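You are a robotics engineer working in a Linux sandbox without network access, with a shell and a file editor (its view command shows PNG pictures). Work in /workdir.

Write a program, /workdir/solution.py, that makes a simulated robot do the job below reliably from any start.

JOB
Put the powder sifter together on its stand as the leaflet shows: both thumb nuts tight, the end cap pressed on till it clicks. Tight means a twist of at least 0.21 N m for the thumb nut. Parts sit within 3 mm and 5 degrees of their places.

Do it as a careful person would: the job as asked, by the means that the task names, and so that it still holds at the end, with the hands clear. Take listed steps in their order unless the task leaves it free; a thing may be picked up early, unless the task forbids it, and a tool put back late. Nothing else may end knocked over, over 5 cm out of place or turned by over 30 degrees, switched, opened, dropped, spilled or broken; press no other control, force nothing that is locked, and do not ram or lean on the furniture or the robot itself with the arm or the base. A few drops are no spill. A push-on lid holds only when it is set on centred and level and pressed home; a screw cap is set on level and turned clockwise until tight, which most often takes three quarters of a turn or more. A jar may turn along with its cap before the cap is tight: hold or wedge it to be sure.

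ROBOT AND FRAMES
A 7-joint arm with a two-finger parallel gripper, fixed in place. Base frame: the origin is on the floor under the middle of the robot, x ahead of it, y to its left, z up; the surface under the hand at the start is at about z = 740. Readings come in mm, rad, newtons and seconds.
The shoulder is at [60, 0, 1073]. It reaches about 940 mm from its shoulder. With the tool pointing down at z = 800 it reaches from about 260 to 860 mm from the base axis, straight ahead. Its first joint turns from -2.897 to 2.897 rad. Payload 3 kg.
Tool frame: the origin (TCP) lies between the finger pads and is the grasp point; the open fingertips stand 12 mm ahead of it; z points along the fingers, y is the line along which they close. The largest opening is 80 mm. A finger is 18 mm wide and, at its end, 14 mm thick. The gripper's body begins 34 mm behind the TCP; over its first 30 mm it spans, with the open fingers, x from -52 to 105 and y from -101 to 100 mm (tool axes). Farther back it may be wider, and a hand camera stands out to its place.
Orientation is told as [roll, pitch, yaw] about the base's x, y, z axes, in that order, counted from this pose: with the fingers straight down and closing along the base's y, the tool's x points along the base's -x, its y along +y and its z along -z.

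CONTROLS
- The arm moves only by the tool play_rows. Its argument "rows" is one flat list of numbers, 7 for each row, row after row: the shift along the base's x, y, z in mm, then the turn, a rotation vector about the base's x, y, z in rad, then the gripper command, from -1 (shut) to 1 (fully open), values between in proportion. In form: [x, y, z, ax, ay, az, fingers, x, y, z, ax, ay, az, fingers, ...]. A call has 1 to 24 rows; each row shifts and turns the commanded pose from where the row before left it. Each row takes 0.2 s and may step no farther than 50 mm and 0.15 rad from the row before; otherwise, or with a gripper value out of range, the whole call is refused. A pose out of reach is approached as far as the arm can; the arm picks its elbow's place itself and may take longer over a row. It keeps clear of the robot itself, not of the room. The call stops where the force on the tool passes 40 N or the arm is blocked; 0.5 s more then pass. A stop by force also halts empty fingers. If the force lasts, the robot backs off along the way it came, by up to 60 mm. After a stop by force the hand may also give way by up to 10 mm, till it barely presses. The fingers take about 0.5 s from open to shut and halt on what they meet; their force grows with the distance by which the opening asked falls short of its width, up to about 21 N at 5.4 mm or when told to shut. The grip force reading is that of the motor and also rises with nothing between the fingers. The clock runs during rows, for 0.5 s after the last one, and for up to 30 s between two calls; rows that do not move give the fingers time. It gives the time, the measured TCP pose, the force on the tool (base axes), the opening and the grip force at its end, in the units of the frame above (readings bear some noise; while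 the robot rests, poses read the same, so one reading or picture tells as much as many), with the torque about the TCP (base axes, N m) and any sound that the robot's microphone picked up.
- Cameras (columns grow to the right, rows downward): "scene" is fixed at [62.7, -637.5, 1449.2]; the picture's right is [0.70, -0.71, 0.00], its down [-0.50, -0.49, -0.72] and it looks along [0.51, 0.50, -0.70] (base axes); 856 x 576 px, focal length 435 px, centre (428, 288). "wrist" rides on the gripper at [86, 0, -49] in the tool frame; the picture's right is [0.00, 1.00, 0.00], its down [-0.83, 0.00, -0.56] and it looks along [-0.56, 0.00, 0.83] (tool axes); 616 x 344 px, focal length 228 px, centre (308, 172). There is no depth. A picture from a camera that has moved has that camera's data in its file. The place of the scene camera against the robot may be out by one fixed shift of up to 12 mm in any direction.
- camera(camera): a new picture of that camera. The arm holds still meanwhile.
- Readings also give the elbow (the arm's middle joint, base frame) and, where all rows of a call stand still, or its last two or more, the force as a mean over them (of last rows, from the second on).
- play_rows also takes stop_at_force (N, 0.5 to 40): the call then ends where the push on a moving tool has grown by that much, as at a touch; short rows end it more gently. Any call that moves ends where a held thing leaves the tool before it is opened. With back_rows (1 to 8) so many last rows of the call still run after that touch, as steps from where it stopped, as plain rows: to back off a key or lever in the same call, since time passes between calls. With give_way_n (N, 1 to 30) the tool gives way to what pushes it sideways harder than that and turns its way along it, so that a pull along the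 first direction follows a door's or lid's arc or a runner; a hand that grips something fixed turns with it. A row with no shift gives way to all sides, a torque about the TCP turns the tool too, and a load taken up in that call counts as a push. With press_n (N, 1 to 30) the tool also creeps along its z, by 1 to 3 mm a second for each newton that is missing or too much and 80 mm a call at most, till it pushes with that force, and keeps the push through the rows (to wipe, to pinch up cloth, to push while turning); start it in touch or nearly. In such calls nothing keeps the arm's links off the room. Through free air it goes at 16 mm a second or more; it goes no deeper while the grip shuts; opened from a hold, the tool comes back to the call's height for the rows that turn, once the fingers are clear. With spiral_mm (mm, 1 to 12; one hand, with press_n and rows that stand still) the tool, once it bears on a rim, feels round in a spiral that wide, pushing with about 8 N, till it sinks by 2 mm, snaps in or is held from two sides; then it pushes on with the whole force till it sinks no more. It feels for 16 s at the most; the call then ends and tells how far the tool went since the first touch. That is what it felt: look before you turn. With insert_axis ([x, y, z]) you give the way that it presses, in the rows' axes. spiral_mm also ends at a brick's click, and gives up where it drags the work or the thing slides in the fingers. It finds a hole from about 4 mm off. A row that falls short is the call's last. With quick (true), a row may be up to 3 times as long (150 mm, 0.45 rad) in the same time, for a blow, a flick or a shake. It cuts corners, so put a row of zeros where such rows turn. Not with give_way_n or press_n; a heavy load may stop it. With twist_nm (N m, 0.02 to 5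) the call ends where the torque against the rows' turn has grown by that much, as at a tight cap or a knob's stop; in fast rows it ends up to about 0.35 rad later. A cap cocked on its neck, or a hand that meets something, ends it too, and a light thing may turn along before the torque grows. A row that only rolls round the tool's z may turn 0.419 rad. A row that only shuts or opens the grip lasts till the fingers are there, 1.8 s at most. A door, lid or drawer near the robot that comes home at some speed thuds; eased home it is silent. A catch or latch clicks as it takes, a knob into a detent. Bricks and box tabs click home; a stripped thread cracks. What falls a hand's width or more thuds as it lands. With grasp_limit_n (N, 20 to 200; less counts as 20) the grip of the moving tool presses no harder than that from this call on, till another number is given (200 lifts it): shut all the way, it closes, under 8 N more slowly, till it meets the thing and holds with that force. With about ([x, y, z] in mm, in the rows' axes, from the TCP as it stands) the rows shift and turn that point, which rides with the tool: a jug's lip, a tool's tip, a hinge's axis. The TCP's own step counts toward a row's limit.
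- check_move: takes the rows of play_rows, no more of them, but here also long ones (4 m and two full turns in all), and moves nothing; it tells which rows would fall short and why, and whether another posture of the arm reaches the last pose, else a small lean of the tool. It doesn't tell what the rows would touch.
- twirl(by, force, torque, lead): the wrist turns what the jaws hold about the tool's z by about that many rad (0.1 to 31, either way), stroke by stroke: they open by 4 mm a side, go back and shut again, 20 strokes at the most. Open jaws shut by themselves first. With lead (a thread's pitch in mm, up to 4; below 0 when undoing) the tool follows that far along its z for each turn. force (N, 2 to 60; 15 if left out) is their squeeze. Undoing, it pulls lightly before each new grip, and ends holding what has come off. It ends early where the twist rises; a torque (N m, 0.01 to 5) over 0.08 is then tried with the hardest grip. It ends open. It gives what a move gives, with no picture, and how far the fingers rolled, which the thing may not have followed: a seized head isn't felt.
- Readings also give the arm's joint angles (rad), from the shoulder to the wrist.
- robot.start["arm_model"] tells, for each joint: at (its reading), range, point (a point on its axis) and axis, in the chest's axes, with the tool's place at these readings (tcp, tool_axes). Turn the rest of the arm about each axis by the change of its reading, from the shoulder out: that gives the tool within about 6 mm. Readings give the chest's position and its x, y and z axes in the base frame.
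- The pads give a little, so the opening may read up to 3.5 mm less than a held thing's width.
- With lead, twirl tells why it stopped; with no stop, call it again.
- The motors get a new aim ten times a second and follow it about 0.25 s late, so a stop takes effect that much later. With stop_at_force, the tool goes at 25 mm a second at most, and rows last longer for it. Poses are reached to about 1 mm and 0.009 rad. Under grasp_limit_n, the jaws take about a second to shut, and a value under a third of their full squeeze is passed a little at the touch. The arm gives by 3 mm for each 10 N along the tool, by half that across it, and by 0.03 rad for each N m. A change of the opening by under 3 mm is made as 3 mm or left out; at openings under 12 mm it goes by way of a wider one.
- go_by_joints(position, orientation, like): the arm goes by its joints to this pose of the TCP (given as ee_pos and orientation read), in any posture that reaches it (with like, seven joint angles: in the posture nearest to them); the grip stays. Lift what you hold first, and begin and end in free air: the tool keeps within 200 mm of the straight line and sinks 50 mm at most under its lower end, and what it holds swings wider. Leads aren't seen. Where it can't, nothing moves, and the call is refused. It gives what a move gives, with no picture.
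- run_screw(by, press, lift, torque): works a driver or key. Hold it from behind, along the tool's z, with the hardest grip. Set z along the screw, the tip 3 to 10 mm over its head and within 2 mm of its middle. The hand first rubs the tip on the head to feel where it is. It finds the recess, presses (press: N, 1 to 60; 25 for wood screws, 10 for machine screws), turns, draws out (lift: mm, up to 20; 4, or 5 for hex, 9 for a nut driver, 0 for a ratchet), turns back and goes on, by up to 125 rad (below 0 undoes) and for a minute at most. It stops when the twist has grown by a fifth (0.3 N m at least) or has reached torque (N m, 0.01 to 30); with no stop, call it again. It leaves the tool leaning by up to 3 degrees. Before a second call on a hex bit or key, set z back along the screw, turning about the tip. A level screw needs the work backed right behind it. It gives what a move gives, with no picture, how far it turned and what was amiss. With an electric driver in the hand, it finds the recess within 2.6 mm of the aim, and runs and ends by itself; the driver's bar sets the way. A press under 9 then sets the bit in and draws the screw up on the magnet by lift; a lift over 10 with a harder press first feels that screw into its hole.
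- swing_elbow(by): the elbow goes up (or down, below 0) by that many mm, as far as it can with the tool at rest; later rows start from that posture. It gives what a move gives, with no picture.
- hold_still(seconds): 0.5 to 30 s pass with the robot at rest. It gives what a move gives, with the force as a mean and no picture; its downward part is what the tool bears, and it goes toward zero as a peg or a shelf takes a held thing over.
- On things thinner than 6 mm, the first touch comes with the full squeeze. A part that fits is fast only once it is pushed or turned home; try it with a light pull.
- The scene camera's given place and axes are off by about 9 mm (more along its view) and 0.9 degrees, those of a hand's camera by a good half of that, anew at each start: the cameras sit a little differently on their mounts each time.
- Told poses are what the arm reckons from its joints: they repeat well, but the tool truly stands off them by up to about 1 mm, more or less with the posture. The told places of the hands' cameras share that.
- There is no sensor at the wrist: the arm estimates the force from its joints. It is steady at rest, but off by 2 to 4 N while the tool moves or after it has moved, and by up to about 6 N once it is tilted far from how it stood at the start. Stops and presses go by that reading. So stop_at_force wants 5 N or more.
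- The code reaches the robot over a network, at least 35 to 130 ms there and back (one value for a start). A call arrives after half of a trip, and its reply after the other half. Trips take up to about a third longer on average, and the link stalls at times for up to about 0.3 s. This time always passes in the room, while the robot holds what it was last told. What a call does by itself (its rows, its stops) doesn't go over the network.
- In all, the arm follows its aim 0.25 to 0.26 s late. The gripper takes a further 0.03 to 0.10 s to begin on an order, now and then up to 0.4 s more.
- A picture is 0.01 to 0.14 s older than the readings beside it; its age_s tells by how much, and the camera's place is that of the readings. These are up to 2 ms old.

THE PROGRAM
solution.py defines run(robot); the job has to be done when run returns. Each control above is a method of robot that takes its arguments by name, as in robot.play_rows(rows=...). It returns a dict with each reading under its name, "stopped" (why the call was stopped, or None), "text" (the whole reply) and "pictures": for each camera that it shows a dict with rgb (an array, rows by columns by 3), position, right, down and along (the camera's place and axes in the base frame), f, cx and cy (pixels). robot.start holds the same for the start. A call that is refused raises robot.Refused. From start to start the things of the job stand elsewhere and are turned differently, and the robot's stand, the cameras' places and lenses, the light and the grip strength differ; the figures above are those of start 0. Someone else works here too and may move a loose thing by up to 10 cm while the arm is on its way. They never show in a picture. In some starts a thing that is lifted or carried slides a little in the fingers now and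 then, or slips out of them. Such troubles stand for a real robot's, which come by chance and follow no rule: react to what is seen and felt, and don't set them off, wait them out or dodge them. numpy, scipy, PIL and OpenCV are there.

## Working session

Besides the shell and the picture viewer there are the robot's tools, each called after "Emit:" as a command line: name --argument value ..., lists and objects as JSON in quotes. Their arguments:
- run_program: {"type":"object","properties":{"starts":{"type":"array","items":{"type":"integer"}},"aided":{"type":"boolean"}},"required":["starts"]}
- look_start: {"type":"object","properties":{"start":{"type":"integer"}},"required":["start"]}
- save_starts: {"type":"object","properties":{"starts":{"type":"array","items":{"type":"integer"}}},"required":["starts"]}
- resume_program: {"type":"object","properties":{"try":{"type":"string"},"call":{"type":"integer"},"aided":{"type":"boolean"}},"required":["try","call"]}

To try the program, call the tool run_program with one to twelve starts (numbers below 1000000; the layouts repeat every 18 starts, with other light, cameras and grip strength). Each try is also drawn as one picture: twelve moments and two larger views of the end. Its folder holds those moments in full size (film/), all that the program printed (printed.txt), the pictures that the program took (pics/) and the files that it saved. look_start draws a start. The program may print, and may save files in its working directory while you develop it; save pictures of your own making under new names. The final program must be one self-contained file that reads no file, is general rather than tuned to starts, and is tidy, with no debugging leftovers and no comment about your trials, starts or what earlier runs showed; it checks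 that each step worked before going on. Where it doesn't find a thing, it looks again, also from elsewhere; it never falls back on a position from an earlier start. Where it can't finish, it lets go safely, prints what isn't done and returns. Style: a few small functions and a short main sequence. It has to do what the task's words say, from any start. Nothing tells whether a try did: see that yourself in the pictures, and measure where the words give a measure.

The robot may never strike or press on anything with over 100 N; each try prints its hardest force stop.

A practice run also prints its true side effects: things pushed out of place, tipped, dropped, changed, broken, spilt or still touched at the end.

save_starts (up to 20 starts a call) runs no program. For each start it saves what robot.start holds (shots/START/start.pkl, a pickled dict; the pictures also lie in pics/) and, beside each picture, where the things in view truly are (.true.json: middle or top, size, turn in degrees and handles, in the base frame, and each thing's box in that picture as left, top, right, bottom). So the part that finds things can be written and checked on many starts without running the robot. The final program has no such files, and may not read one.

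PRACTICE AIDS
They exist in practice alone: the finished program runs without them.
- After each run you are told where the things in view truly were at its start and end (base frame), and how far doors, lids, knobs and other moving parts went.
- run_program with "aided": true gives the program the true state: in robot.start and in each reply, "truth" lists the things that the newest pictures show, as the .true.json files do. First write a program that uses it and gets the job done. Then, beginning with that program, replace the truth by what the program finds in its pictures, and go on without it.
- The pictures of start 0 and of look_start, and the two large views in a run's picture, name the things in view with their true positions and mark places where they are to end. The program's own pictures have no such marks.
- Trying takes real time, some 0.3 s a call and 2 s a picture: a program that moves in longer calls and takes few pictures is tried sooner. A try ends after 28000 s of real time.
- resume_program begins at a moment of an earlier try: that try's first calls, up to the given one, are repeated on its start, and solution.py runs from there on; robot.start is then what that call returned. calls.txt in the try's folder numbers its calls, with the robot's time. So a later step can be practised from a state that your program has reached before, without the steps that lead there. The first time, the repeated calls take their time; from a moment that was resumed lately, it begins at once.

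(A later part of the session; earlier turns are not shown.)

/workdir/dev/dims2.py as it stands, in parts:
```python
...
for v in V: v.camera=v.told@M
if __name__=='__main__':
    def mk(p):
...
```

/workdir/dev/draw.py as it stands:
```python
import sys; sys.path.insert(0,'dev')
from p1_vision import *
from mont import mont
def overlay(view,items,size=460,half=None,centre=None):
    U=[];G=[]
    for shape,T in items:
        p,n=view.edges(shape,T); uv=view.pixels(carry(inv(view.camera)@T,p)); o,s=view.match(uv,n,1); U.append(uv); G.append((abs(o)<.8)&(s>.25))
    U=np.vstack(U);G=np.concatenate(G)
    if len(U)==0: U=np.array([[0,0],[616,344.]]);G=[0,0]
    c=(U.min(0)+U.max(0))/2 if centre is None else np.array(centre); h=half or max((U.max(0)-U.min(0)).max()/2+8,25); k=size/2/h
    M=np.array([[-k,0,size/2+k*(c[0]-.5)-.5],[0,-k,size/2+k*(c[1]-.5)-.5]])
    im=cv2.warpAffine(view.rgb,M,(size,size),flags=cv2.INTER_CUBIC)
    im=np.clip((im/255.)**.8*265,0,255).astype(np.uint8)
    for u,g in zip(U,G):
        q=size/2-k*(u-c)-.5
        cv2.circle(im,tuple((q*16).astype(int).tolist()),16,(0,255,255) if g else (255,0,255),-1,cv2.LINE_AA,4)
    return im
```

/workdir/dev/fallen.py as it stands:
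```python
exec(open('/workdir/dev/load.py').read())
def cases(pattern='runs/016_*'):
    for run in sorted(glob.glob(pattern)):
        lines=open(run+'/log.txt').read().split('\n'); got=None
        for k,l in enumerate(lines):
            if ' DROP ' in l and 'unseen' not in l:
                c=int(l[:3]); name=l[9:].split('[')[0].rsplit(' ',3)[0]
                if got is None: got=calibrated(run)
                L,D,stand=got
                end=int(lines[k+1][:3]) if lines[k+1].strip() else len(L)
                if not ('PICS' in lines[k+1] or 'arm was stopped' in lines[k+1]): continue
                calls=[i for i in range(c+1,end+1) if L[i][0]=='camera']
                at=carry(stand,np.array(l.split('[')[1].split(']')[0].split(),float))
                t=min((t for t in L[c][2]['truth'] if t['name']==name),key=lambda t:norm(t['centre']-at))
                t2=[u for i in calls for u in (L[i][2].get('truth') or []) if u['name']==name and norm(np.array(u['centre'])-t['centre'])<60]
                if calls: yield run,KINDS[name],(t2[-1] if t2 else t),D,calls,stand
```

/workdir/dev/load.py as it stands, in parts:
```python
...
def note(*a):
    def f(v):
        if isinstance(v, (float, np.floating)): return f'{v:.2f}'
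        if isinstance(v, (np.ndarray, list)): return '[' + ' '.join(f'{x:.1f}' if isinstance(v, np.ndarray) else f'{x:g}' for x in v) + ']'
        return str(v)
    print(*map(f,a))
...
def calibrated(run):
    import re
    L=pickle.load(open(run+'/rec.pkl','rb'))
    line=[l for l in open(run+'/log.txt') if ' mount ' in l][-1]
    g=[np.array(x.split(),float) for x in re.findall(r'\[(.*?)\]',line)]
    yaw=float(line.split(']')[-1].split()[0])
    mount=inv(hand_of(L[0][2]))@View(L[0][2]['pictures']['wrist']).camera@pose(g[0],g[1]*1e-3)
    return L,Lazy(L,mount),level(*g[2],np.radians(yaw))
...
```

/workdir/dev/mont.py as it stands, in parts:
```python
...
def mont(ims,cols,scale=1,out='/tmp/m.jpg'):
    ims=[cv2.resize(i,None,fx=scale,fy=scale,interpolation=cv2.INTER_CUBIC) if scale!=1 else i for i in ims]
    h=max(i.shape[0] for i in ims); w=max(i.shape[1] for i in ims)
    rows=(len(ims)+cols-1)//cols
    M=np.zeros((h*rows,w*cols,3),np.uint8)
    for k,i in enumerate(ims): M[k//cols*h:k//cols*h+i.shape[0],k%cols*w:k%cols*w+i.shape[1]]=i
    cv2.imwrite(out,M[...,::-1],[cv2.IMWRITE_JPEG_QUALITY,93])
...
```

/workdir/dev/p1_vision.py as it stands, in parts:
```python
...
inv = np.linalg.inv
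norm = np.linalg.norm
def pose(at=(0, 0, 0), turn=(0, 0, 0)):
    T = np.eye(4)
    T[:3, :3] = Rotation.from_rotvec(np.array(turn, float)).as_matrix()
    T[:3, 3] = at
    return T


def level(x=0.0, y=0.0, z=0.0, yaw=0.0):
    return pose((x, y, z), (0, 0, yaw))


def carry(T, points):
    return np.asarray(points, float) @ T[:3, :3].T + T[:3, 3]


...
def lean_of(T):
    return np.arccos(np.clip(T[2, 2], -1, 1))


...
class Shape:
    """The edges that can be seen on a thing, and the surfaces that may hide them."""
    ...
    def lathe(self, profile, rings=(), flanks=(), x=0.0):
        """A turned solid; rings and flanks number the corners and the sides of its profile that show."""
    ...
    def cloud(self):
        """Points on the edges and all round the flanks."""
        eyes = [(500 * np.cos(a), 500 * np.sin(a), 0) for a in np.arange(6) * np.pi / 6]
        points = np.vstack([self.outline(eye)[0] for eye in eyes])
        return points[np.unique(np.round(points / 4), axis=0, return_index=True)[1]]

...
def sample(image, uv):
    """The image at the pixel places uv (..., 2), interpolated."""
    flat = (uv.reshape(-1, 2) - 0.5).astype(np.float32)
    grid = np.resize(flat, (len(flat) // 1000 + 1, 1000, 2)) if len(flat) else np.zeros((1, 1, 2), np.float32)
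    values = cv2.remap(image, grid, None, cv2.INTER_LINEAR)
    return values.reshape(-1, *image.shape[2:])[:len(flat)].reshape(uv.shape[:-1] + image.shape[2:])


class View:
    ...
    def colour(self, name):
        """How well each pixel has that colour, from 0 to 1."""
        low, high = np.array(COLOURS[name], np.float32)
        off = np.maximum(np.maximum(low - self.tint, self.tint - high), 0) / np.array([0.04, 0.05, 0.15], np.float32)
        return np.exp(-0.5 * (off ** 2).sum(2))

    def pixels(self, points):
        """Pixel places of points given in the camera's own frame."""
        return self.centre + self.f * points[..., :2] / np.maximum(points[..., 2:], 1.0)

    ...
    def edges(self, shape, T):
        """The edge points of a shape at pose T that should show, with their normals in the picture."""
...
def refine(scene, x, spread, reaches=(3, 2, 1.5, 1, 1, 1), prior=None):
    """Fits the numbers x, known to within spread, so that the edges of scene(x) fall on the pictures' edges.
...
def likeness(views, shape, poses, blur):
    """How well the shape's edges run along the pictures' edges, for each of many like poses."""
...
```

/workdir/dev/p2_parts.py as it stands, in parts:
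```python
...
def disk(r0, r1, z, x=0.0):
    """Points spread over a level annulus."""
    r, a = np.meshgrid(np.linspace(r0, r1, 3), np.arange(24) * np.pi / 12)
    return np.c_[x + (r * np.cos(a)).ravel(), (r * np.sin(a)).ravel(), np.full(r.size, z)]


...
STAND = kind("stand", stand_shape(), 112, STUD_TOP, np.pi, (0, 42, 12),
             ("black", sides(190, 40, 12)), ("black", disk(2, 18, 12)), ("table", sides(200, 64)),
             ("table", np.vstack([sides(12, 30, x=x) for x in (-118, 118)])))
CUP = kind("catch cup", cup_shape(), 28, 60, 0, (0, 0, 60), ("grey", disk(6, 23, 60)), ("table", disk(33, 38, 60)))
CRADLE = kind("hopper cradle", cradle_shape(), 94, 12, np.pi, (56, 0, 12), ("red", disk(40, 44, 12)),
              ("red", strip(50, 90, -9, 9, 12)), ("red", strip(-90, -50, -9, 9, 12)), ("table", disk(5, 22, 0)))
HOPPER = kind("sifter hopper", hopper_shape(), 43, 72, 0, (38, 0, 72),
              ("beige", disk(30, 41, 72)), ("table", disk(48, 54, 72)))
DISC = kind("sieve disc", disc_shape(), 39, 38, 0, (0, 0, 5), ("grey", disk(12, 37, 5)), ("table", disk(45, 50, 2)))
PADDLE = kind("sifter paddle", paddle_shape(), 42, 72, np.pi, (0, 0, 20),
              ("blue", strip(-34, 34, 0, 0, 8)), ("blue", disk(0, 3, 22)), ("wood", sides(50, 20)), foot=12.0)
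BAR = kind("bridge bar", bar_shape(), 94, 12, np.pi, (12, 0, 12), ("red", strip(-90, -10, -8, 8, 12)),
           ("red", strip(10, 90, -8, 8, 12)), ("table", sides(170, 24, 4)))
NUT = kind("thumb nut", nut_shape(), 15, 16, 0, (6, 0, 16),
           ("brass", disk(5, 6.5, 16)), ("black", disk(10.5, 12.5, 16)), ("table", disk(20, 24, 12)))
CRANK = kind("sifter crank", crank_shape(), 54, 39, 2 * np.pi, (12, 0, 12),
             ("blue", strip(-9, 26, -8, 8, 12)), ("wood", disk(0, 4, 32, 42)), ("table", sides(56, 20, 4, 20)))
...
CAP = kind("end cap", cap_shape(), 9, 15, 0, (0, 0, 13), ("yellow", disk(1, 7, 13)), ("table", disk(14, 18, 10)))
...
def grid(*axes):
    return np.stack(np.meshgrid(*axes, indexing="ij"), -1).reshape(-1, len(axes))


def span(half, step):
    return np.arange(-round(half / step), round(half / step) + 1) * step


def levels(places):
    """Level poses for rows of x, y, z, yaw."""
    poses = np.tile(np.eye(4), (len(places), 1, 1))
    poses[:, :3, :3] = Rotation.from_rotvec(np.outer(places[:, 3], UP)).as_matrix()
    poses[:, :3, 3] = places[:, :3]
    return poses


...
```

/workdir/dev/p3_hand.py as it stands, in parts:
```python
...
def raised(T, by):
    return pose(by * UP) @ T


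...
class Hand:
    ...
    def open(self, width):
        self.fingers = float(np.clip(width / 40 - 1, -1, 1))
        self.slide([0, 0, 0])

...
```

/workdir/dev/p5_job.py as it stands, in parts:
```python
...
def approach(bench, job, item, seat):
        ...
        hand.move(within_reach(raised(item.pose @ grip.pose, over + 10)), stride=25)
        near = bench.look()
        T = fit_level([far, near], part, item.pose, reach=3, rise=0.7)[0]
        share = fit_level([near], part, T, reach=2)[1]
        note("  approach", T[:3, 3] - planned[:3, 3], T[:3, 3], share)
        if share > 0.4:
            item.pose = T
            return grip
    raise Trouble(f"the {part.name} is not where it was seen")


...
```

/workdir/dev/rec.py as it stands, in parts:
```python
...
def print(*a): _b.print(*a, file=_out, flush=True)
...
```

View /tmp/m.jpg

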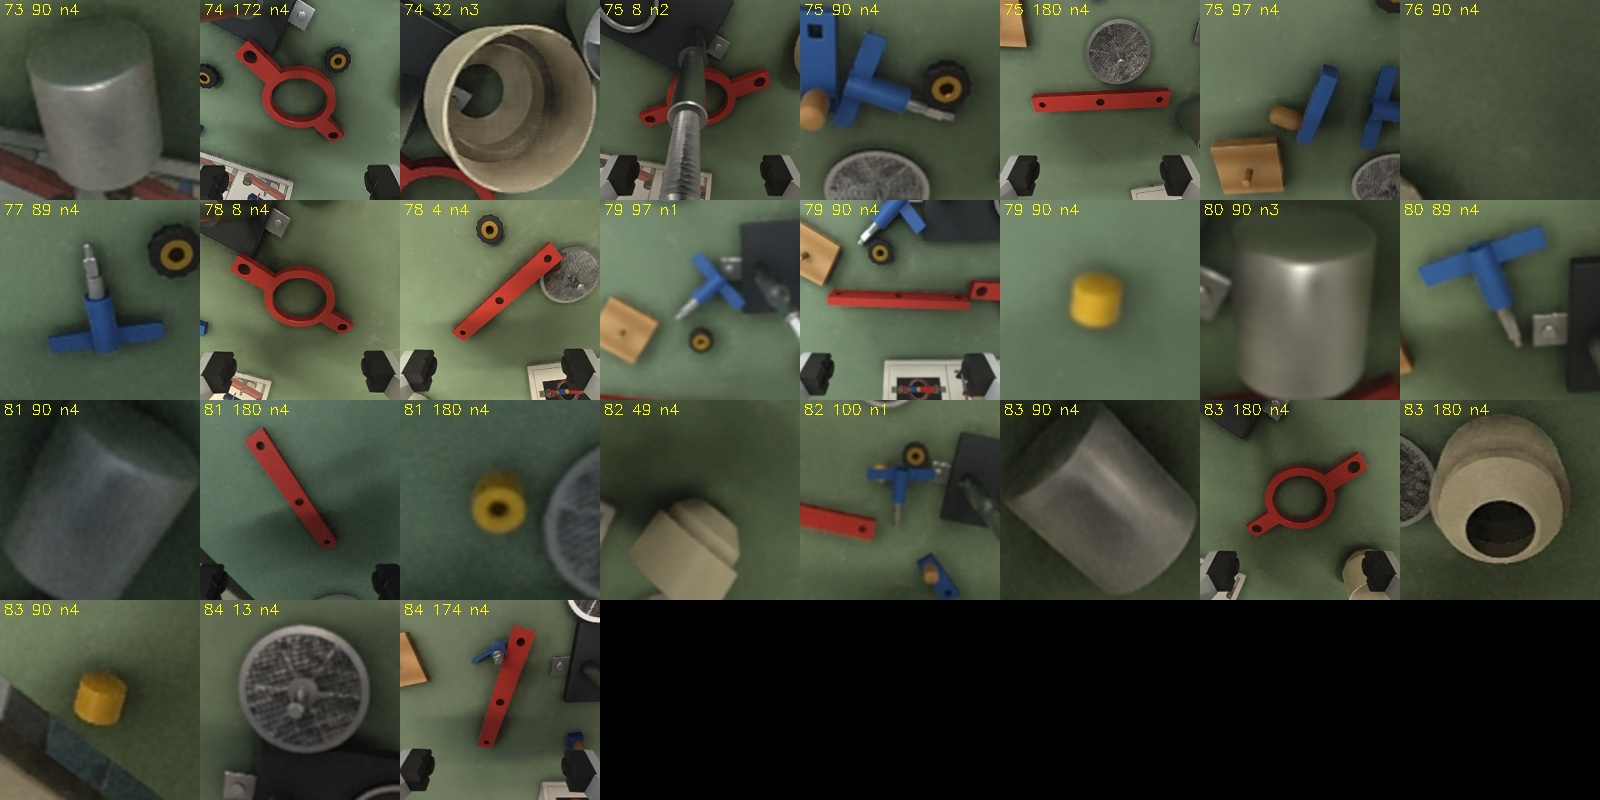

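```bash
cd /workdir && cat > /tmp/ff.py <<'E'
exec(open('/workdir/dev/fallen.py').read())
TILTS={CUP.name:[(0,0),(90,0),(180,0)],HOPPER.name:[(a,0) for a in (0,25,50,65,90,180)],DISC.name:[(0,0),(12,0),(138,0)],
 NUT.name:[(a,0) for a in (0,46,90,180)],CAP.name:[(a,0) for a in (0,90,180)],PADDLE.name:[(0,0),(90,0),(98,0)],BAR.name:[(0,0),(0,6),(90,0)],
 CRADLE.name:[(0,0),(0,8),(8,0)],CRANK.name:[(0,0),(97,0),(-97,0),(0,150)]}
CAP.shape=Shape(0.8).lathe([(3.3,7),(3.3,0),(9.1, 0), (9.1, 13), (5, 14.5), (0, 15)], rings=(1,2,3), flanks=(2,))
def fit_free(views, shape, T, spread, reaches=(3, 2, 1.5, 1, 1)):
    x, share, _ = refine(lambda x: [(view, shape, T @ pose(x[:3], x[3:])) for view in views], np.zeros(6), spread, reaches)
    return T @ pose(x[:3], x[3:]), share
def covered(views, masks, points, poses):
    total = 0
    for view, mask in zip(views, masks):
        local = (inv(view.camera) @ poses).astype(np.float32)
        total += sample(mask, view.pixels(points @ local[:, :3, :3].transpose(0, 2, 1) + local[:, None, :3, 3])).mean(1)
    return total / len(views)
def fit_any(views, part, around):
    masks = [cv2.GaussianBlur((view.colour(part.patches[0][0]) + 1 - view.colour("table")) / 2, (0, 0), 1.5) for view in views]
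    middle = part.cloud.mean(0)
    points = (middle + 0.93 * (part.cloud - middle))[::len(part.cloud) // 80 + 1].astype(np.float32)
    found = []
    for tilt in TILTS[part.name]:
        T = pose(turn=np.radians((*tilt, 0))) @ pose(-middle)
        T = raised(T, around[2] - carry(T, part.cloud)[:, 2].min())
        step = np.clip(part.radius / 8, 2, 4)
        poses = levels(grid(span(7 * step, step), span(7 * step, step), [0], span(np.pi, min(6 / part.radius, 0.26))) + (*around[:2], 0, 0)) @ T
        scores = covered(views, masks, points, poses)
        for _ in range(4):
            best = poses[scores.argmax()]
            scores[np.einsum("nij,ij->n", poses[:, :3, :3], best[:3, :3]) > 2.6] = 0
            near = pose(carry(best, middle)) @ levels(grid(span(5, 1), span(5, 1), [0], span(0.15, 0.05))) @ pose(-carry(best, middle)) @ best
            best = near[(likeness(views, part.shape, near, 1.2) + covered(views, masks, points, near)).argmax()]
            best, share = fit_free(views, part.shape, best, (2, 2, 2, 0.05, 0.05, 0.05))
            found.append((share * covered(views, masks, points, best[None])[0], best, share, tilt))
    return sorted(found, key=lambda f: -f[0])
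if __name__=='__main__':
  ims=[]; rng=np.random.default_rng(0)
  for run,part,t,D,calls,stand in cases():
    if len(calls)<3: continue
    if len(sys.argv)>1 and sys.argv[1] not in part.name: continue
    V=[D[c] for c in calls[1:3]]
    for v in V: v.screens.append((STAND.shape,stand))
    t0=time.time(); F=fit_any(V,part,np.r_[np.array(t['centre'][:2])+rng.normal(0,4,2),stand[2,3]]); s,T,sh,tilt=F[0]
    c=carry(T,[(21 if part is CRANK else 0,0,part.height/2)])[0]
    other=[f for f in F if f[1][:3,2]@T[:3,2]<.9]
    note(run[-2:],part.name,t['tilt'],'est',np.degrees(lean_of(T)),'off',c-t['centre'],'score',s,sh,'next',other[0][0] if other else 0,np.degrees(lean_of(other[0][1])) if other else 0,f'{time.time()-t0:.0f}s')
    ims.append(overlay(V[0],[(part.shape,T)],200))
  mont(ims,8)
E
python3 /tmp/ff.py
```

```text
73 catch cup 90 est 88.26 off [6.2 19.0 1.6] score 0.31 0.35 next 0.30 91.79 1s
73 sifter paddle 0 est 0.55 off [0.3 -0.5 -10.5] score 0.40 0.59 next 0.27 96.65 1s
74 hopper cradle 172 est 7.65 off [0.8 -0.1 1.0] score 0.76 0.86 next 0 0 1s
74 sifter hopper 32 est 27.94 off [-0.1 -0.6 0.9] score 0.55 0.56 next 0.47 49.91 2s
74 sifter paddle 0 est 0.26 off [0.0 0.6 -11.3] score 0.41 0.58 next 0.24 91.46 1s
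75 sifter paddle 90 est 0.69 off [13.7 -28.2 26.3] score 0.30 0.36 next 0.28 88.89 1s
75 bridge bar 180 est 1.04 off [-0.6 0.8 1.1] score 0.88 0.90 next 0.49 97.59 1s
75 sifter crank 97 est 98.08 off [-0.3 1.0 -0.3] score 0.66 0.91 next 0.26 95.98 1s
76 catch cup 90 est 89.83 off [27.5 29.8 -1.8] score 0.02 0.10 next 0.01 179.21 1s
76 sifter paddle 0 est 0.37 off [0.5 -0.2 -12.9] score 0.41 0.58 next 0.26 88.68 1s
77 sifter paddle 89 est 90.79 off [0.8 -0.4 -1.7] score 0.65 0.80 next 0.26 0.95 1s
78 hopper cradle 8 est 7.35 off [0.2 0.1 -0.3] score 0.74 0.84 next 0 0 1s
78 sifter paddle 0 est 0.68 off [-0.1 1.9 -7.8] score 0.47 0.67 next 0.29 92.83 1s
78 bridge bar 4 est 5.12 off [-0.8 -0.2 -1.1] score 0.97 0.99 next 0.42 93.96 1s
79 bridge bar 90 est 90.16 off [0.1 -0.3 -0.2] score 0.81 0.82 next 0.74 90.85 1s
79 end cap 90 est 91.81 off [-0.0 -0.9 -0.4] score 0.73 0.88 next 0.64 87.98 1s
80 catch cup 90 est 90.95 off [-0.6 1.3 -1.4] score 0.60 0.78 next 0.30 89.96 1s
80 sifter paddle 89 est 88.50 off [-0.2 0.2 0.3] score 0.66 0.77 next 0.17 0.79 1s
81 catch cup 90 est 90.32 off [-0.2 0.5 -0.5] score 0.56 0.77 next 0.28 177.24 1s
81 sifter paddle 0 est 1.56 off [0.4 0.1 -9.8] score 0.31 0.44 next 0.29 97.43 1s
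81 bridge bar 180 est 0.61 off [0.3 -0.2 0.2] score 0.83 0.91 next 0.44 96.23 1s
81 end cap 180 est 177.73 off [0.2 0.3 0.3] score 0.73 0.95 next 0.71 2.05 1s
82 sifter hopper 49 est 50.58 off [17.3 33.0 -1.6] score 0.13 0.21 next 0.13 50.38 2s
83 catch cup 90 est 89.45 off [-0.2 0.2 -1.2] score 0.65 0.83 next 0.37 89.93 1s
83 hopper cradle 180 est 0.07 off [-0.4 0.1 -0.4] score 0.75 0.85 next 0 0 1s
83 sifter hopper 180 est 179.66 off [-0.5 -0.0 -0.9] score 0.82 0.84 next 0.35 89.71 2s
83 end cap 90 est 91.33 off [-0.5 0.9 -1.4] score 0.72 0.88 next 0.68 88.61 0s
84 sieve disc 13 est 12.16 off [-0.5 1.0 0.1] score 0.88 0.89 next 0.41 136.35 1s
84 bridge bar 174 est 4.50 off [0.2 1.3 -1.1] score 0.77 0.81 next 0.42 94.76 1s
```

```bash
cd /workdir && cat > /tmp/v.py <<'E'
exec(open('/workdir/dev/fallen.py').read())
ims=[]
for run,part,t,D,calls,stand in cases():
    if part is CAP or (run[-2:],part.name) in (('73',CUP.name),('76',CUP.name),('82',HOPPER.name),('75',PADDLE.name)):
      for c in calls:
        v=D[c]; tt=[u for u in v.truth if u['name']==part.name]
        if tt: print(run,part.name,tt[0]['centre'],end='; ')
        uv=v.pixels(carry(inv(v.camera),(tt[0] if tt else t)['centre'])); h=18 if part is CAP else 90
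        im=cv2.resize(cv2.getRectSubPix(v.rgb,(2*h,2*h),tuple(map(float,uv))),(200,200),interpolation=cv2.INTER_CUBIC)
        cv2.putText(im,f"{run[-2:]} {t['tilt']} n{len(calls)}",(3,14),0,.5,(255,255,0),1); ims.append(im)
      print()
mont(ims,8)
E
python3 /tmp/v.py
```

```text
runs/016_start73 catch cup [452.0, 765.0, 768.0]; runs/016_start73 catch cup [452.0, 765.0, 768.0]; runs/016_start73 catch cup [452.0, 765.0, 768.0]; runs/016_start73 catch cup [452.0, 765.0, 768.0]; 
runs/016_start75 sifter paddle [385.0, 349.0, 748.0]; runs/016_start75 sifter paddle [385.0, 349.0, 748.0]; runs/016_start75 sifter paddle [385.0, 349.0, 748.0]; runs/016_start75 sifter paddle [385.0, 349.0, 748.0]; 
runs/016_start76 catch cup [33.0, 807.0, 768.0]; runs/016_start76 catch cup [31.0, 810.0, 768.0]; runs/016_start76 catch cup [31.0, 810.0, 768.0]; runs/016_start76 catch cup [31.0, 810.0, 768.0]; 
runs/016_start79 end cap [596.0, 215.0, 749.0]; runs/016_start79 end cap [596.0, 215.0, 749.0]; runs/016_start79 end cap [596.0, 215.0, 749.0]; runs/016_start79 end cap [596.0, 215.0, 749.0]; 
runs/016_start81 end cap [498.0, 444.0, 747.0]; runs/016_start81 end cap [498.0, 444.0, 747.0]; runs/016_start81 end cap [498.0, 444.0, 747.0]; runs/016_start81 end cap [498.0, 444.0, 747.0]; 
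runs/016_start82 sifter hopper [151.0, 981.0, 780.0]; runs/016_start82 sifter hopper [151.0, 981.0, 780.0]; runs/016_start82 sifter hopper [151.0, 981.0, 780.0]; runs/016_start82 sifter hopper [151.0, 981.0, 780.0]; 
runs/016_start83 end cap [563.0, -24.0, 749.0]; runs/016_start83 end cap [563.0, -24.0, 749.0]; runs/016_start83 end cap [563.0, -24.0, 749.0]; runs/016_start83 end cap [563.0, -24.0, 749.0]; 
```

View /tmp/m.jpg

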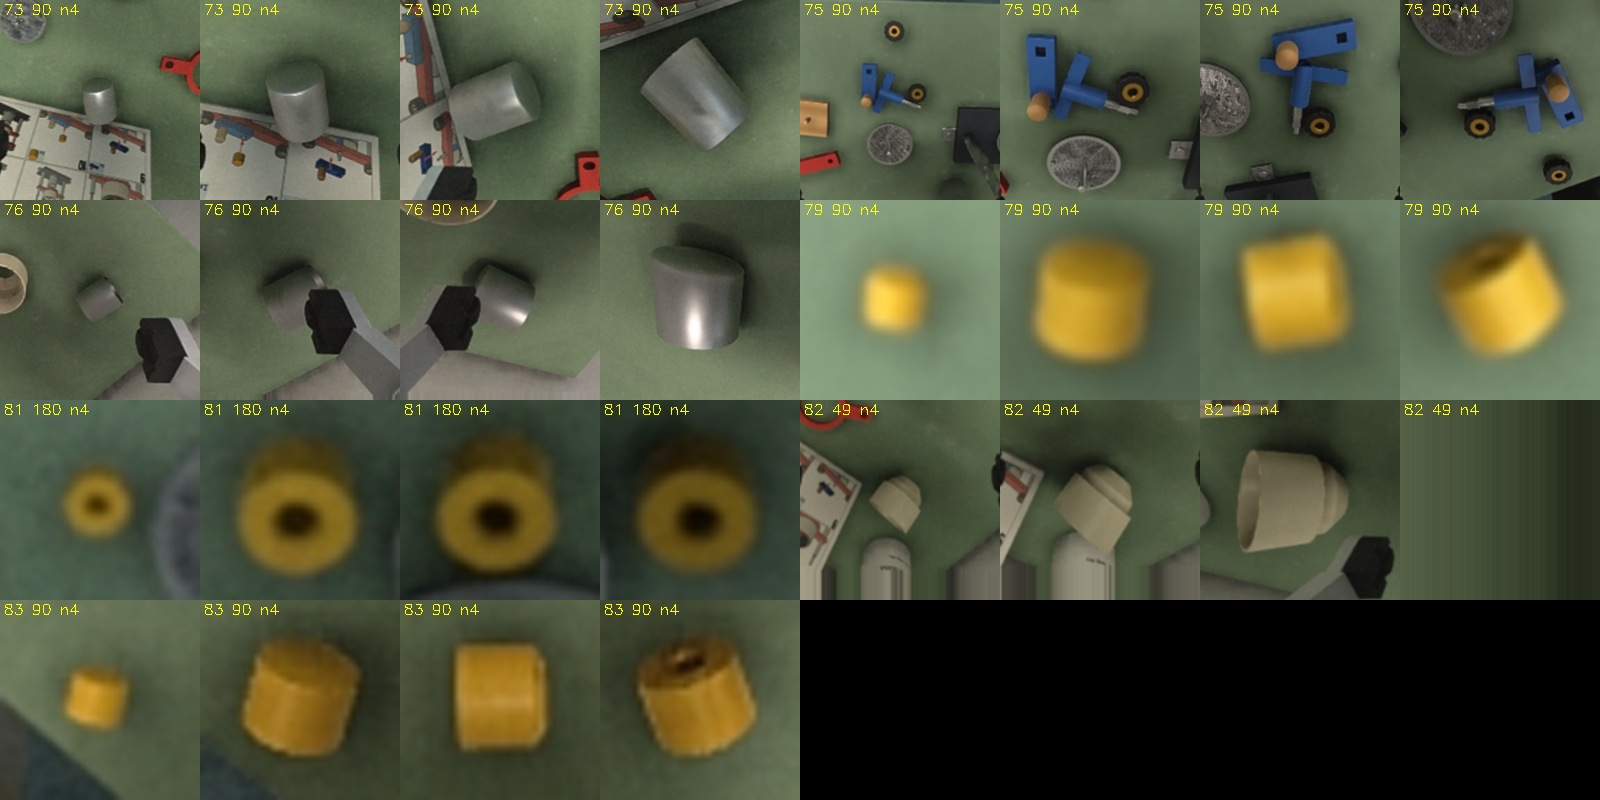

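```bash
cd /workdir && python3 - <<'E'
s=open('/tmp/ff.py').read()
a=s.index('def fit_any'); b=s.index("if __name__")
s=s[:a]+'''def fit_any(views, part, around):
    masks = [cv2.GaussianBlur((view.colour(part.patches[0][0]) + 1 - view.colour("table")) / 2, (0, 0), 1.5) for view in views]
    middle = part.cloud.mean(0)
    points = (middle + 0.93 * (part.cloud - middle))[::len(part.cloud) // 80 + 1].astype(np.float32)

    def best_near(T, reach, step, blur):
        poses = levels(grid(span(reach, step), span(reach, step), [0], [0])) @ T
        scores = likeness(views, part.shape, poses, blur) + 0.5 * covered(views, masks, points, poses)
        return scores.max(), poses[scores.argmax()]

    found = []
    for tilt in TILTS[part.name]:
        yaws = np.arange(0, 2 * np.pi, min(5 / part.radius, 0.26)) if part.period or tilt[0] % 180 else [0]
        for yaw in yaws:
            T = level(*around, yaw) @ pose(turn=np.radians((*tilt, 0))) @ pose(-middle)
            T = raised(T, around[2] - carry(T, part.cloud)[:, 2].min())
            found.append(best_near(T, 12 + part.radius / 5, 2.5, 2.0))
    fitted = []
    for _, T in sorted(found, key=lambda f: -f[0])[:16]:
        T, share = fit_free(views, part.shape, best_near(T, 3, 1, 1.0)[1], (2, 2, 2, 0.05, 0.05, 0.05))
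        count = sum(len(view.edges(part.shape, T)[0]) for view in views)
        fitted.append(((share - 0.4) * count * covered(views, masks, points, T[None])[0], T, share, 0))
    return sorted(fitted, key=lambda f: -f[0])
'''+s[b:].replace('calls[1:3]','calls[1:4]').replace("    if len(calls)<3: continue","    if len(calls)<3 or t['foot_top_z'][0]==752: continue")
open('/tmp/ff.py','w').write(s)
E
python3 /tmp/ff.py
```

```text
73 catch cup 90 est 90.09 off [0.5 1.1 1.2] score 131.83 0.64 next 82.34 90.22 1s
74 hopper cradle 172 est 7.57 off [0.9 -0.0 0.8] score 699.25 0.83 next 0 0 12s
74 sifter hopper 32 est 28.32 off [-0.0 -0.1 0.9] score 136.55 0.60 next 50.81 50.27 4s
75 sifter paddle 90 est 90.05 off [-1.0 1.2 0.2] score 385.95 0.81 next -122.32 97.23 6s
75 bridge bar 180 est 0.60 off [-0.5 1.1 0.6] score 488.51 0.93 next 8.05 97.52 9s
75 sifter crank 97 est 97.93 off [-0.2 1.0 -0.4] score 300.46 0.89 next 42.93 91.65 6s
76 catch cup 90 est 90.92 off [11.1 4.9 -1.4] score -0.09 0.10 next -0.09 89.58 2s
77 sifter paddle 89 est 89.76 off [0.4 -0.5 -0.5] score 365.83 0.78 next -54.53 0.62 5s
78 hopper cradle 8 est 7.43 off [0.3 0.2 -0.4] score 710.81 0.83 next 0 0 12s
78 bridge bar 4 est 4.85 off [-0.8 -0.4 -0.6] score 495.06 0.93 next -22.33 94.52 10s
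79 bridge bar 90 est 89.44 off [-0.0 -0.7 -0.1] score 329.26 0.81 next 284.14 90.72 10s
79 end cap 90 est 88.99 off [2.0 -0.3 -0.4] score 134.01 0.77 next 123.60 90.71 1s
80 catch cup 90 est 90.58 off [-0.5 1.2 -1.2] score 95.84 0.75 next 77.94 88.35 1s
80 sifter paddle 89 est 89.50 off [-0.1 0.1 -0.1] score 310.92 0.71 next -116.66 0.51 5s
81 catch cup 90 est 90.34 off [-0.1 0.8 -1.0] score 145.84 0.74 next 118.28 89.28 2s
81 bridge bar 180 est 1.14 off [0.3 -0.1 0.3] score 460.87 0.91 next 17.90 92.30 10s
81 end cap 180 est 178.20 off [0.1 0.2 0.4] score 189.89 0.92 next 152.82 1.46 1s
82 sifter hopper 49 est 25.51 off [8.0 24.4 0.8] score -64.83 0.15 next -75.54 25.31 8s
83 catch cup 90 est 89.64 off [-0.2 0.2 -1.2] score 236.74 0.84 next 189.83 89.98 2s
83 hopper cradle 180 est 0.10 off [-0.3 0.1 -0.4] score 690.22 0.82 next 0 0 13s
83 sifter hopper 180 est 179.68 off [-0.4 0.0 -1.0] score 504.71 0.83 next -8.47 50.01 5s
83 end cap 90 est 91.63 off [-0.4 0.6 -1.0] score 172.76 0.90 next 142.45 91.03 1s
84 sieve disc 13 est 12.73 off [-0.1 0.7 0.2] score 636.06 0.88 next 0 0 7s
84 bridge bar 174 est 4.90 off [-0.0 0.6 0.3] score 390.07 0.81 next 137.86 94.90 12s
```

```bash
cd /workdir && cat > /tmp/v.py <<'E'
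__name__='x'
exec(open('/tmp/ff.py').read())
ims=[]
for run,part,t,D,calls,stand in cases():
    if (part is CAP or (part is CUP and run[-2:] in ('80','81','83'))) and len(calls)>2:
        V=[D[c] for c in calls[1:4]]
        F=fit_any(V,part,np.r_[np.array(t['centre'][:2])+2,stand[2,3]]); T=F[0][1]
        for v in (V+V)[:3]: ims.append(overlay(v,[(part.shape,T)],260,half=16 if part is CAP else None))
mont(ims,6)
E
python3 /tmp/v.py
```

```text
(no output)
```

View /tmp/m.jpg

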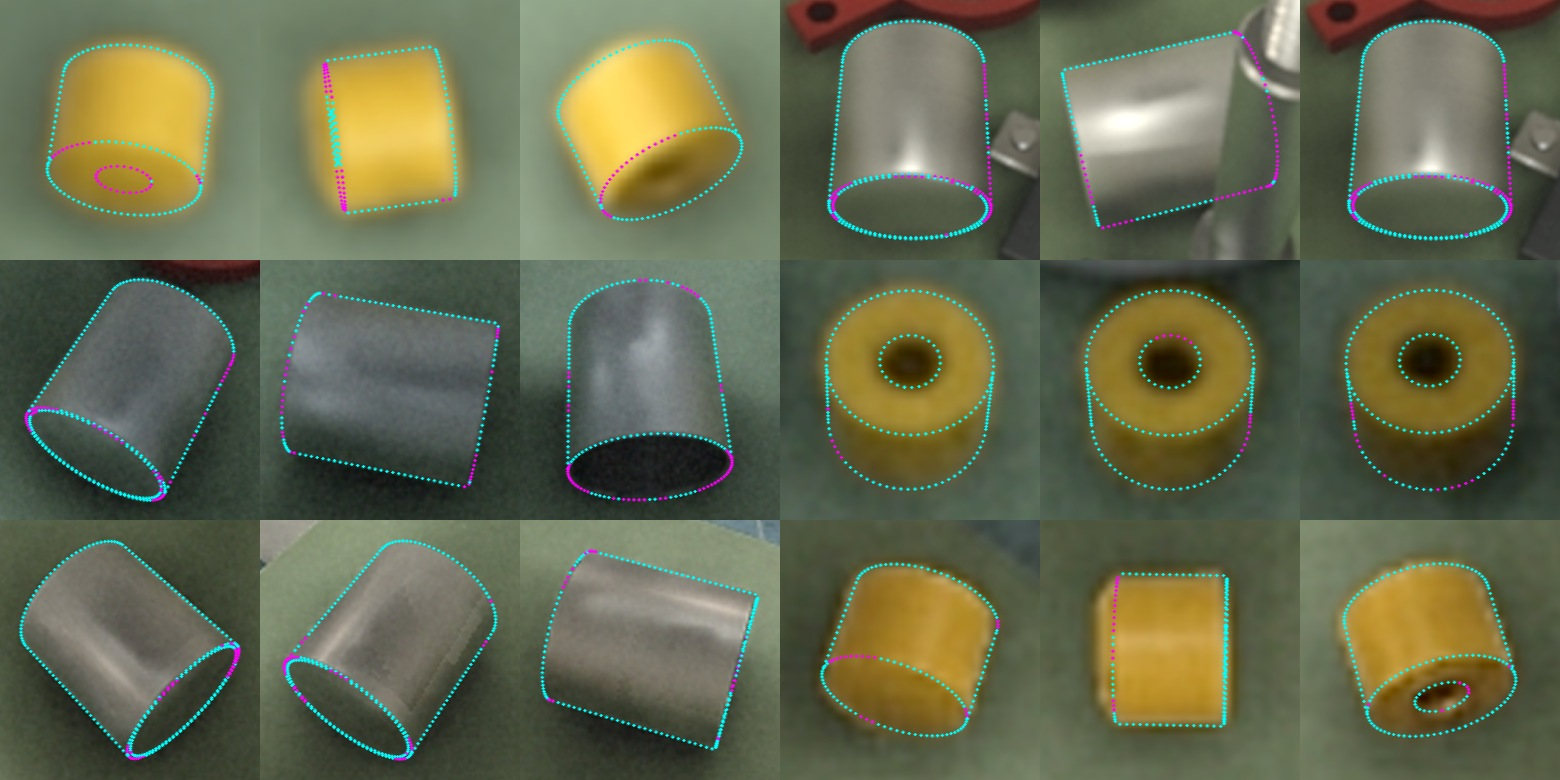

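```bash
cd /workdir && cat > /tmp/v.py <<'E'
__name__='x'
exec(open('/tmp/ff.py').read())
for run,part,t,D,calls,stand in cases():
    if (part is CAP or (part is CUP and run[-2:] in ('73','80','81','83'))) and len(calls)>2:
        V=[D[c] for c in calls[1:4]]
        F=fit_any(V,part,np.r_[np.array(t['centre'][:2])+2,stand[2,3]]); T=F[0][1]
        for z,sg in ((0,-1),(part.height,1)):
          for v in [D[calls[0]]]+V:
            p=carry(T,disk(0,part.radius*(.15 if part is CAP else .6),z)); d=v.camera[:3,3]-p.mean(0); f=sg*d@T[:3,2]/norm(d)
            if f>0.05:
                ring=disk(part.radius*1.8,part.radius*2.2,740)+(*p.mean(0)[:2],0)
                px=lambda q: sample(v.tint,v.pixels(carry(inv(v.camera),q)))
                print(run[-2:],part.name,z,round(f,2),px(p).mean(0).round(2),np.median(px(ring)[:,2]).round(2))
E
python3 /tmp/v.py
```

```text
73 catch cup 60 0.47 [-0.01  0.04 -0.49] -0.12
73 catch cup 60 0.57 [-0.01  0.04 -0.37] 0.0
73 catch cup 60 0.34 [-0.01  0.04 -0.43] 0.01
79 end cap 0 0.27 [ 0.36 -0.82 -0.08] 0.04
79 end cap 0 0.46 [ 0.39 -1.15 -0.4 ] -0.06
79 end cap 15 0.42 [ 0.35 -0.59 -0.72] -0.13
80 catch cup 60 0.24 [ 0.03  0.02 -0.43] -0.17
80 catch cup 60 0.39 [ 0.01  0.01 -0.51] -0.26
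81 catch cup 0 0.39 [ 0.15  0.18 -1.23] -0.42
81 catch cup 60 0.2 [ 0.01  0.03 -0.41] -0.08
81 catch cup 60 0.32 [-0.    0.02 -0.6 ] -0.15
81 end cap 0 0.95 [ 0.5  -1.69 -0.95] -0.23
81 end cap 0 0.86 [ 0.53 -1.08 -1.4 ] -0.25
81 end cap 0 0.86 [ 0.56 -0.97 -1.64] -0.23
81 end cap 0 0.85 [ 0.48 -0.74 -1.69] -0.31
83 catch cup 60 0.17 [ 0.05  0.03 -0.76] -0.13
83 catch cup 60 0.25 [ 0.02  0.02 -0.77] -0.38
83 catch cup 60 0.3 [ 0.02  0.03 -0.57] -0.24
83 end cap 0 0.47 [ 0.56 -0.78 -1.12] -0.31
83 end cap 15 0.25 [ 0.3  -0.54 -0.22] 0.02
83 end cap 15 0.42 [ 0.41 -0.74 -0.47] -0.06
```

```bash
cd /workdir && for s in 74 75 76 77 81 82 83 84; do echo "== $s"; grep -E -B4 "TROUBLE the (thumb|hand|hopper|end)" runs/016_start$s/log.txt | cut -c1-190; done; cat > /tmp/v.py <<'E'
exec(open('/workdir/dev/load.py').read())
import re
ims=[]
for s in (74,76,81,82,84):
    run=f'runs/016_start{s}'; L,D,stand=calibrated(run)
    for l in open(run+'/log.txt'):
        if 'not where' in l:
            c=int(l[:3]); v=D[c]; im=v.rgb[::-1,::-1].copy(); cv2.putText(im,l[:40]+str(s),(3,14),0,.5,(255,255,0),1); ims.append(im)
mont(ims,3,.85)
E
python3 /tmp/v.py
```

```text
== 74
133     true-est (hand) [-0.1 -0.0 -0.1] tilt 0 est 0.11
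136 DROP thumb nut 2 9 [-37.1 114.2 7.6] 0 [740 756] flew 3.16
136   grip 84.52 [0.0 0.0 19.9] gaps [11.4 13.2 19.4 13.0 40.8 43.7] twist -0.32 lean 28.00 stretch 628.29
138   elbow [1.52 0.752 -0.248 1.52 0.297 1.379 0.115] -0.20 None
139 TROUBLE the thumb nut is not where it was seen
== 75
128   approach [-0.4 -1.0 0.3] [317.4 265.7 740.6] 0.59
133   held [-0.0 0.1 -0.1] [0.0 0.0 -0.0] [0.1 0.1 -0.2] [0.0 0.1 -0.0] 0.55 0.55 28.20 
133     true-est (hand) [-0.2 -0.6 -0.8] tilt 0 est 0.02
136 DROP thumb nut 2 14 [208.8 -165.8 7.8] 0 [740 756] flew 2.35
136 TROUBLE the hand cannot get at the thumb nut
== 76
128   held [-0.3 0.3 -0.0] [0.0 -0.0 0.3] [-0.3 0.3 -0.0] [0.0 -0.0 0.3] 0.91 0.93 23.50 
128     true-est (hand) [-0.7 0.3 0.1] tilt 0 est 0.09
131 DROP bridge bar 3 11 [158.5 122.0 6.3] 0 [740 752] flew 33.17
131   grip 0.27 [0.0 0.0 16.0] gaps [15.7 15.2 15.9 38.3 20.9 99.0] twist 0.20 lean 0.00 stretch 503.96
133 TROUBLE the thumb nut is not where it was seen
135   grip 0.27 [0.0 0.0 16.0] gaps [15.7 15.2 15.9 38.3 20.9 99.0] twist 0.20 lean 0.00 stretch 503.96
137 TROUBLE the thumb nut is not where it was seen
== 77
105   grip 121.52 [0.0 0.0 19.9] gaps [15.4 19.3 16.9 10.4 64.8 99.0] twist 1.33 lean 28.00 stretch 705.26
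107   elbow [1.696 1.08 -0.068 0.956 -0.408 1.309 -1.07] 0.25 None
110   approach [0.7 -0.5 -0.6] [73.5 752.5 738.9] 0.53
114   EMPTY 0.00 [73.7 752.4 794.6] stopped in row 4: the held thing left the tool; the commanded pose is now the measured one
114 TROUBLE the thumb nut is not in the fingers
== 81
 55   elbow [1.279 0.965 0.271 1.216 -0.269 0.991 -0.503] 0.12 None
 58   approach [0.1 -1.3 0.0] [178.8 773.3 740.0] 0.30
 58   grip 46.59 [-12.4 -39.9 14.0] gaps [13.1 22.0 13.5 11.1 44.3 92.3] twist 0.63 lean 0.00 stretch 678.39
 60   elbow [1.269 0.963 0.283 1.222 -0.274 0.993 -0.51] 0.13 None
 61 TROUBLE the hopper cradle is not where it was seen
== 82
160     true-est (hand) [-0.1 -0.5 0.5] tilt 0 est 0.04
163 DROP sifter crank 5 9 [82.0 126.6 19.6] 0 [740 779] flew 21.10
163   grip 233.67 [0.0 0.0 17.9] gaps [1.7 11.6 10.6 6.6 73.2 83.5] twist -1.73 lean 28.00 stretch 480.19
165   elbow [0.897 0.407 -0.042 2.162 0.819 0.716 0.974] -0.75 None
166 TROUBLE the end cap is not where it was seen
== 83
130   approach [0.5 -0.7 0.2] [280.3 304.2 739.9] 0.61
137   held [-0.1 0.3 -0.2] [-0.0 0.0 -0.0] [0.1 0.3 -0.4] [-0.0 0.2 -0.0] 0.55 0.56 28.40 
137     true-est (hand) [-0.0 -0.8 0.3] tilt 0 est 0.15
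140 DROP thumb nut 4 12 [149.8 -115.7 8.4] 0 [740 756] flew 71.57
140 TROUBLE the hand cannot get at the thumb nut
== 84
168   held [-0.5 -0.0 -0.2] [-0.0 0.0 -0.2] [-0.4 -0.0 -0.5] [-0.0 0.3 -0.1] 0.86 0.83 21.10 
168     true-est (hand) [-0.2 -0.1 0.2] tilt 0 est 0.11
171 DROP sifter crank 6 10 [14.6 203.0 18.7] 0 [740 779] flew 173.04
171   grip 46.87 [0.0 0.0 14.0] gaps [1.2 8.4 14.2 13.4 20.1 99.0] twist 0.07 lean 0.00 stretch 394.54
173 TROUBLE the end cap is not where it was seen
```

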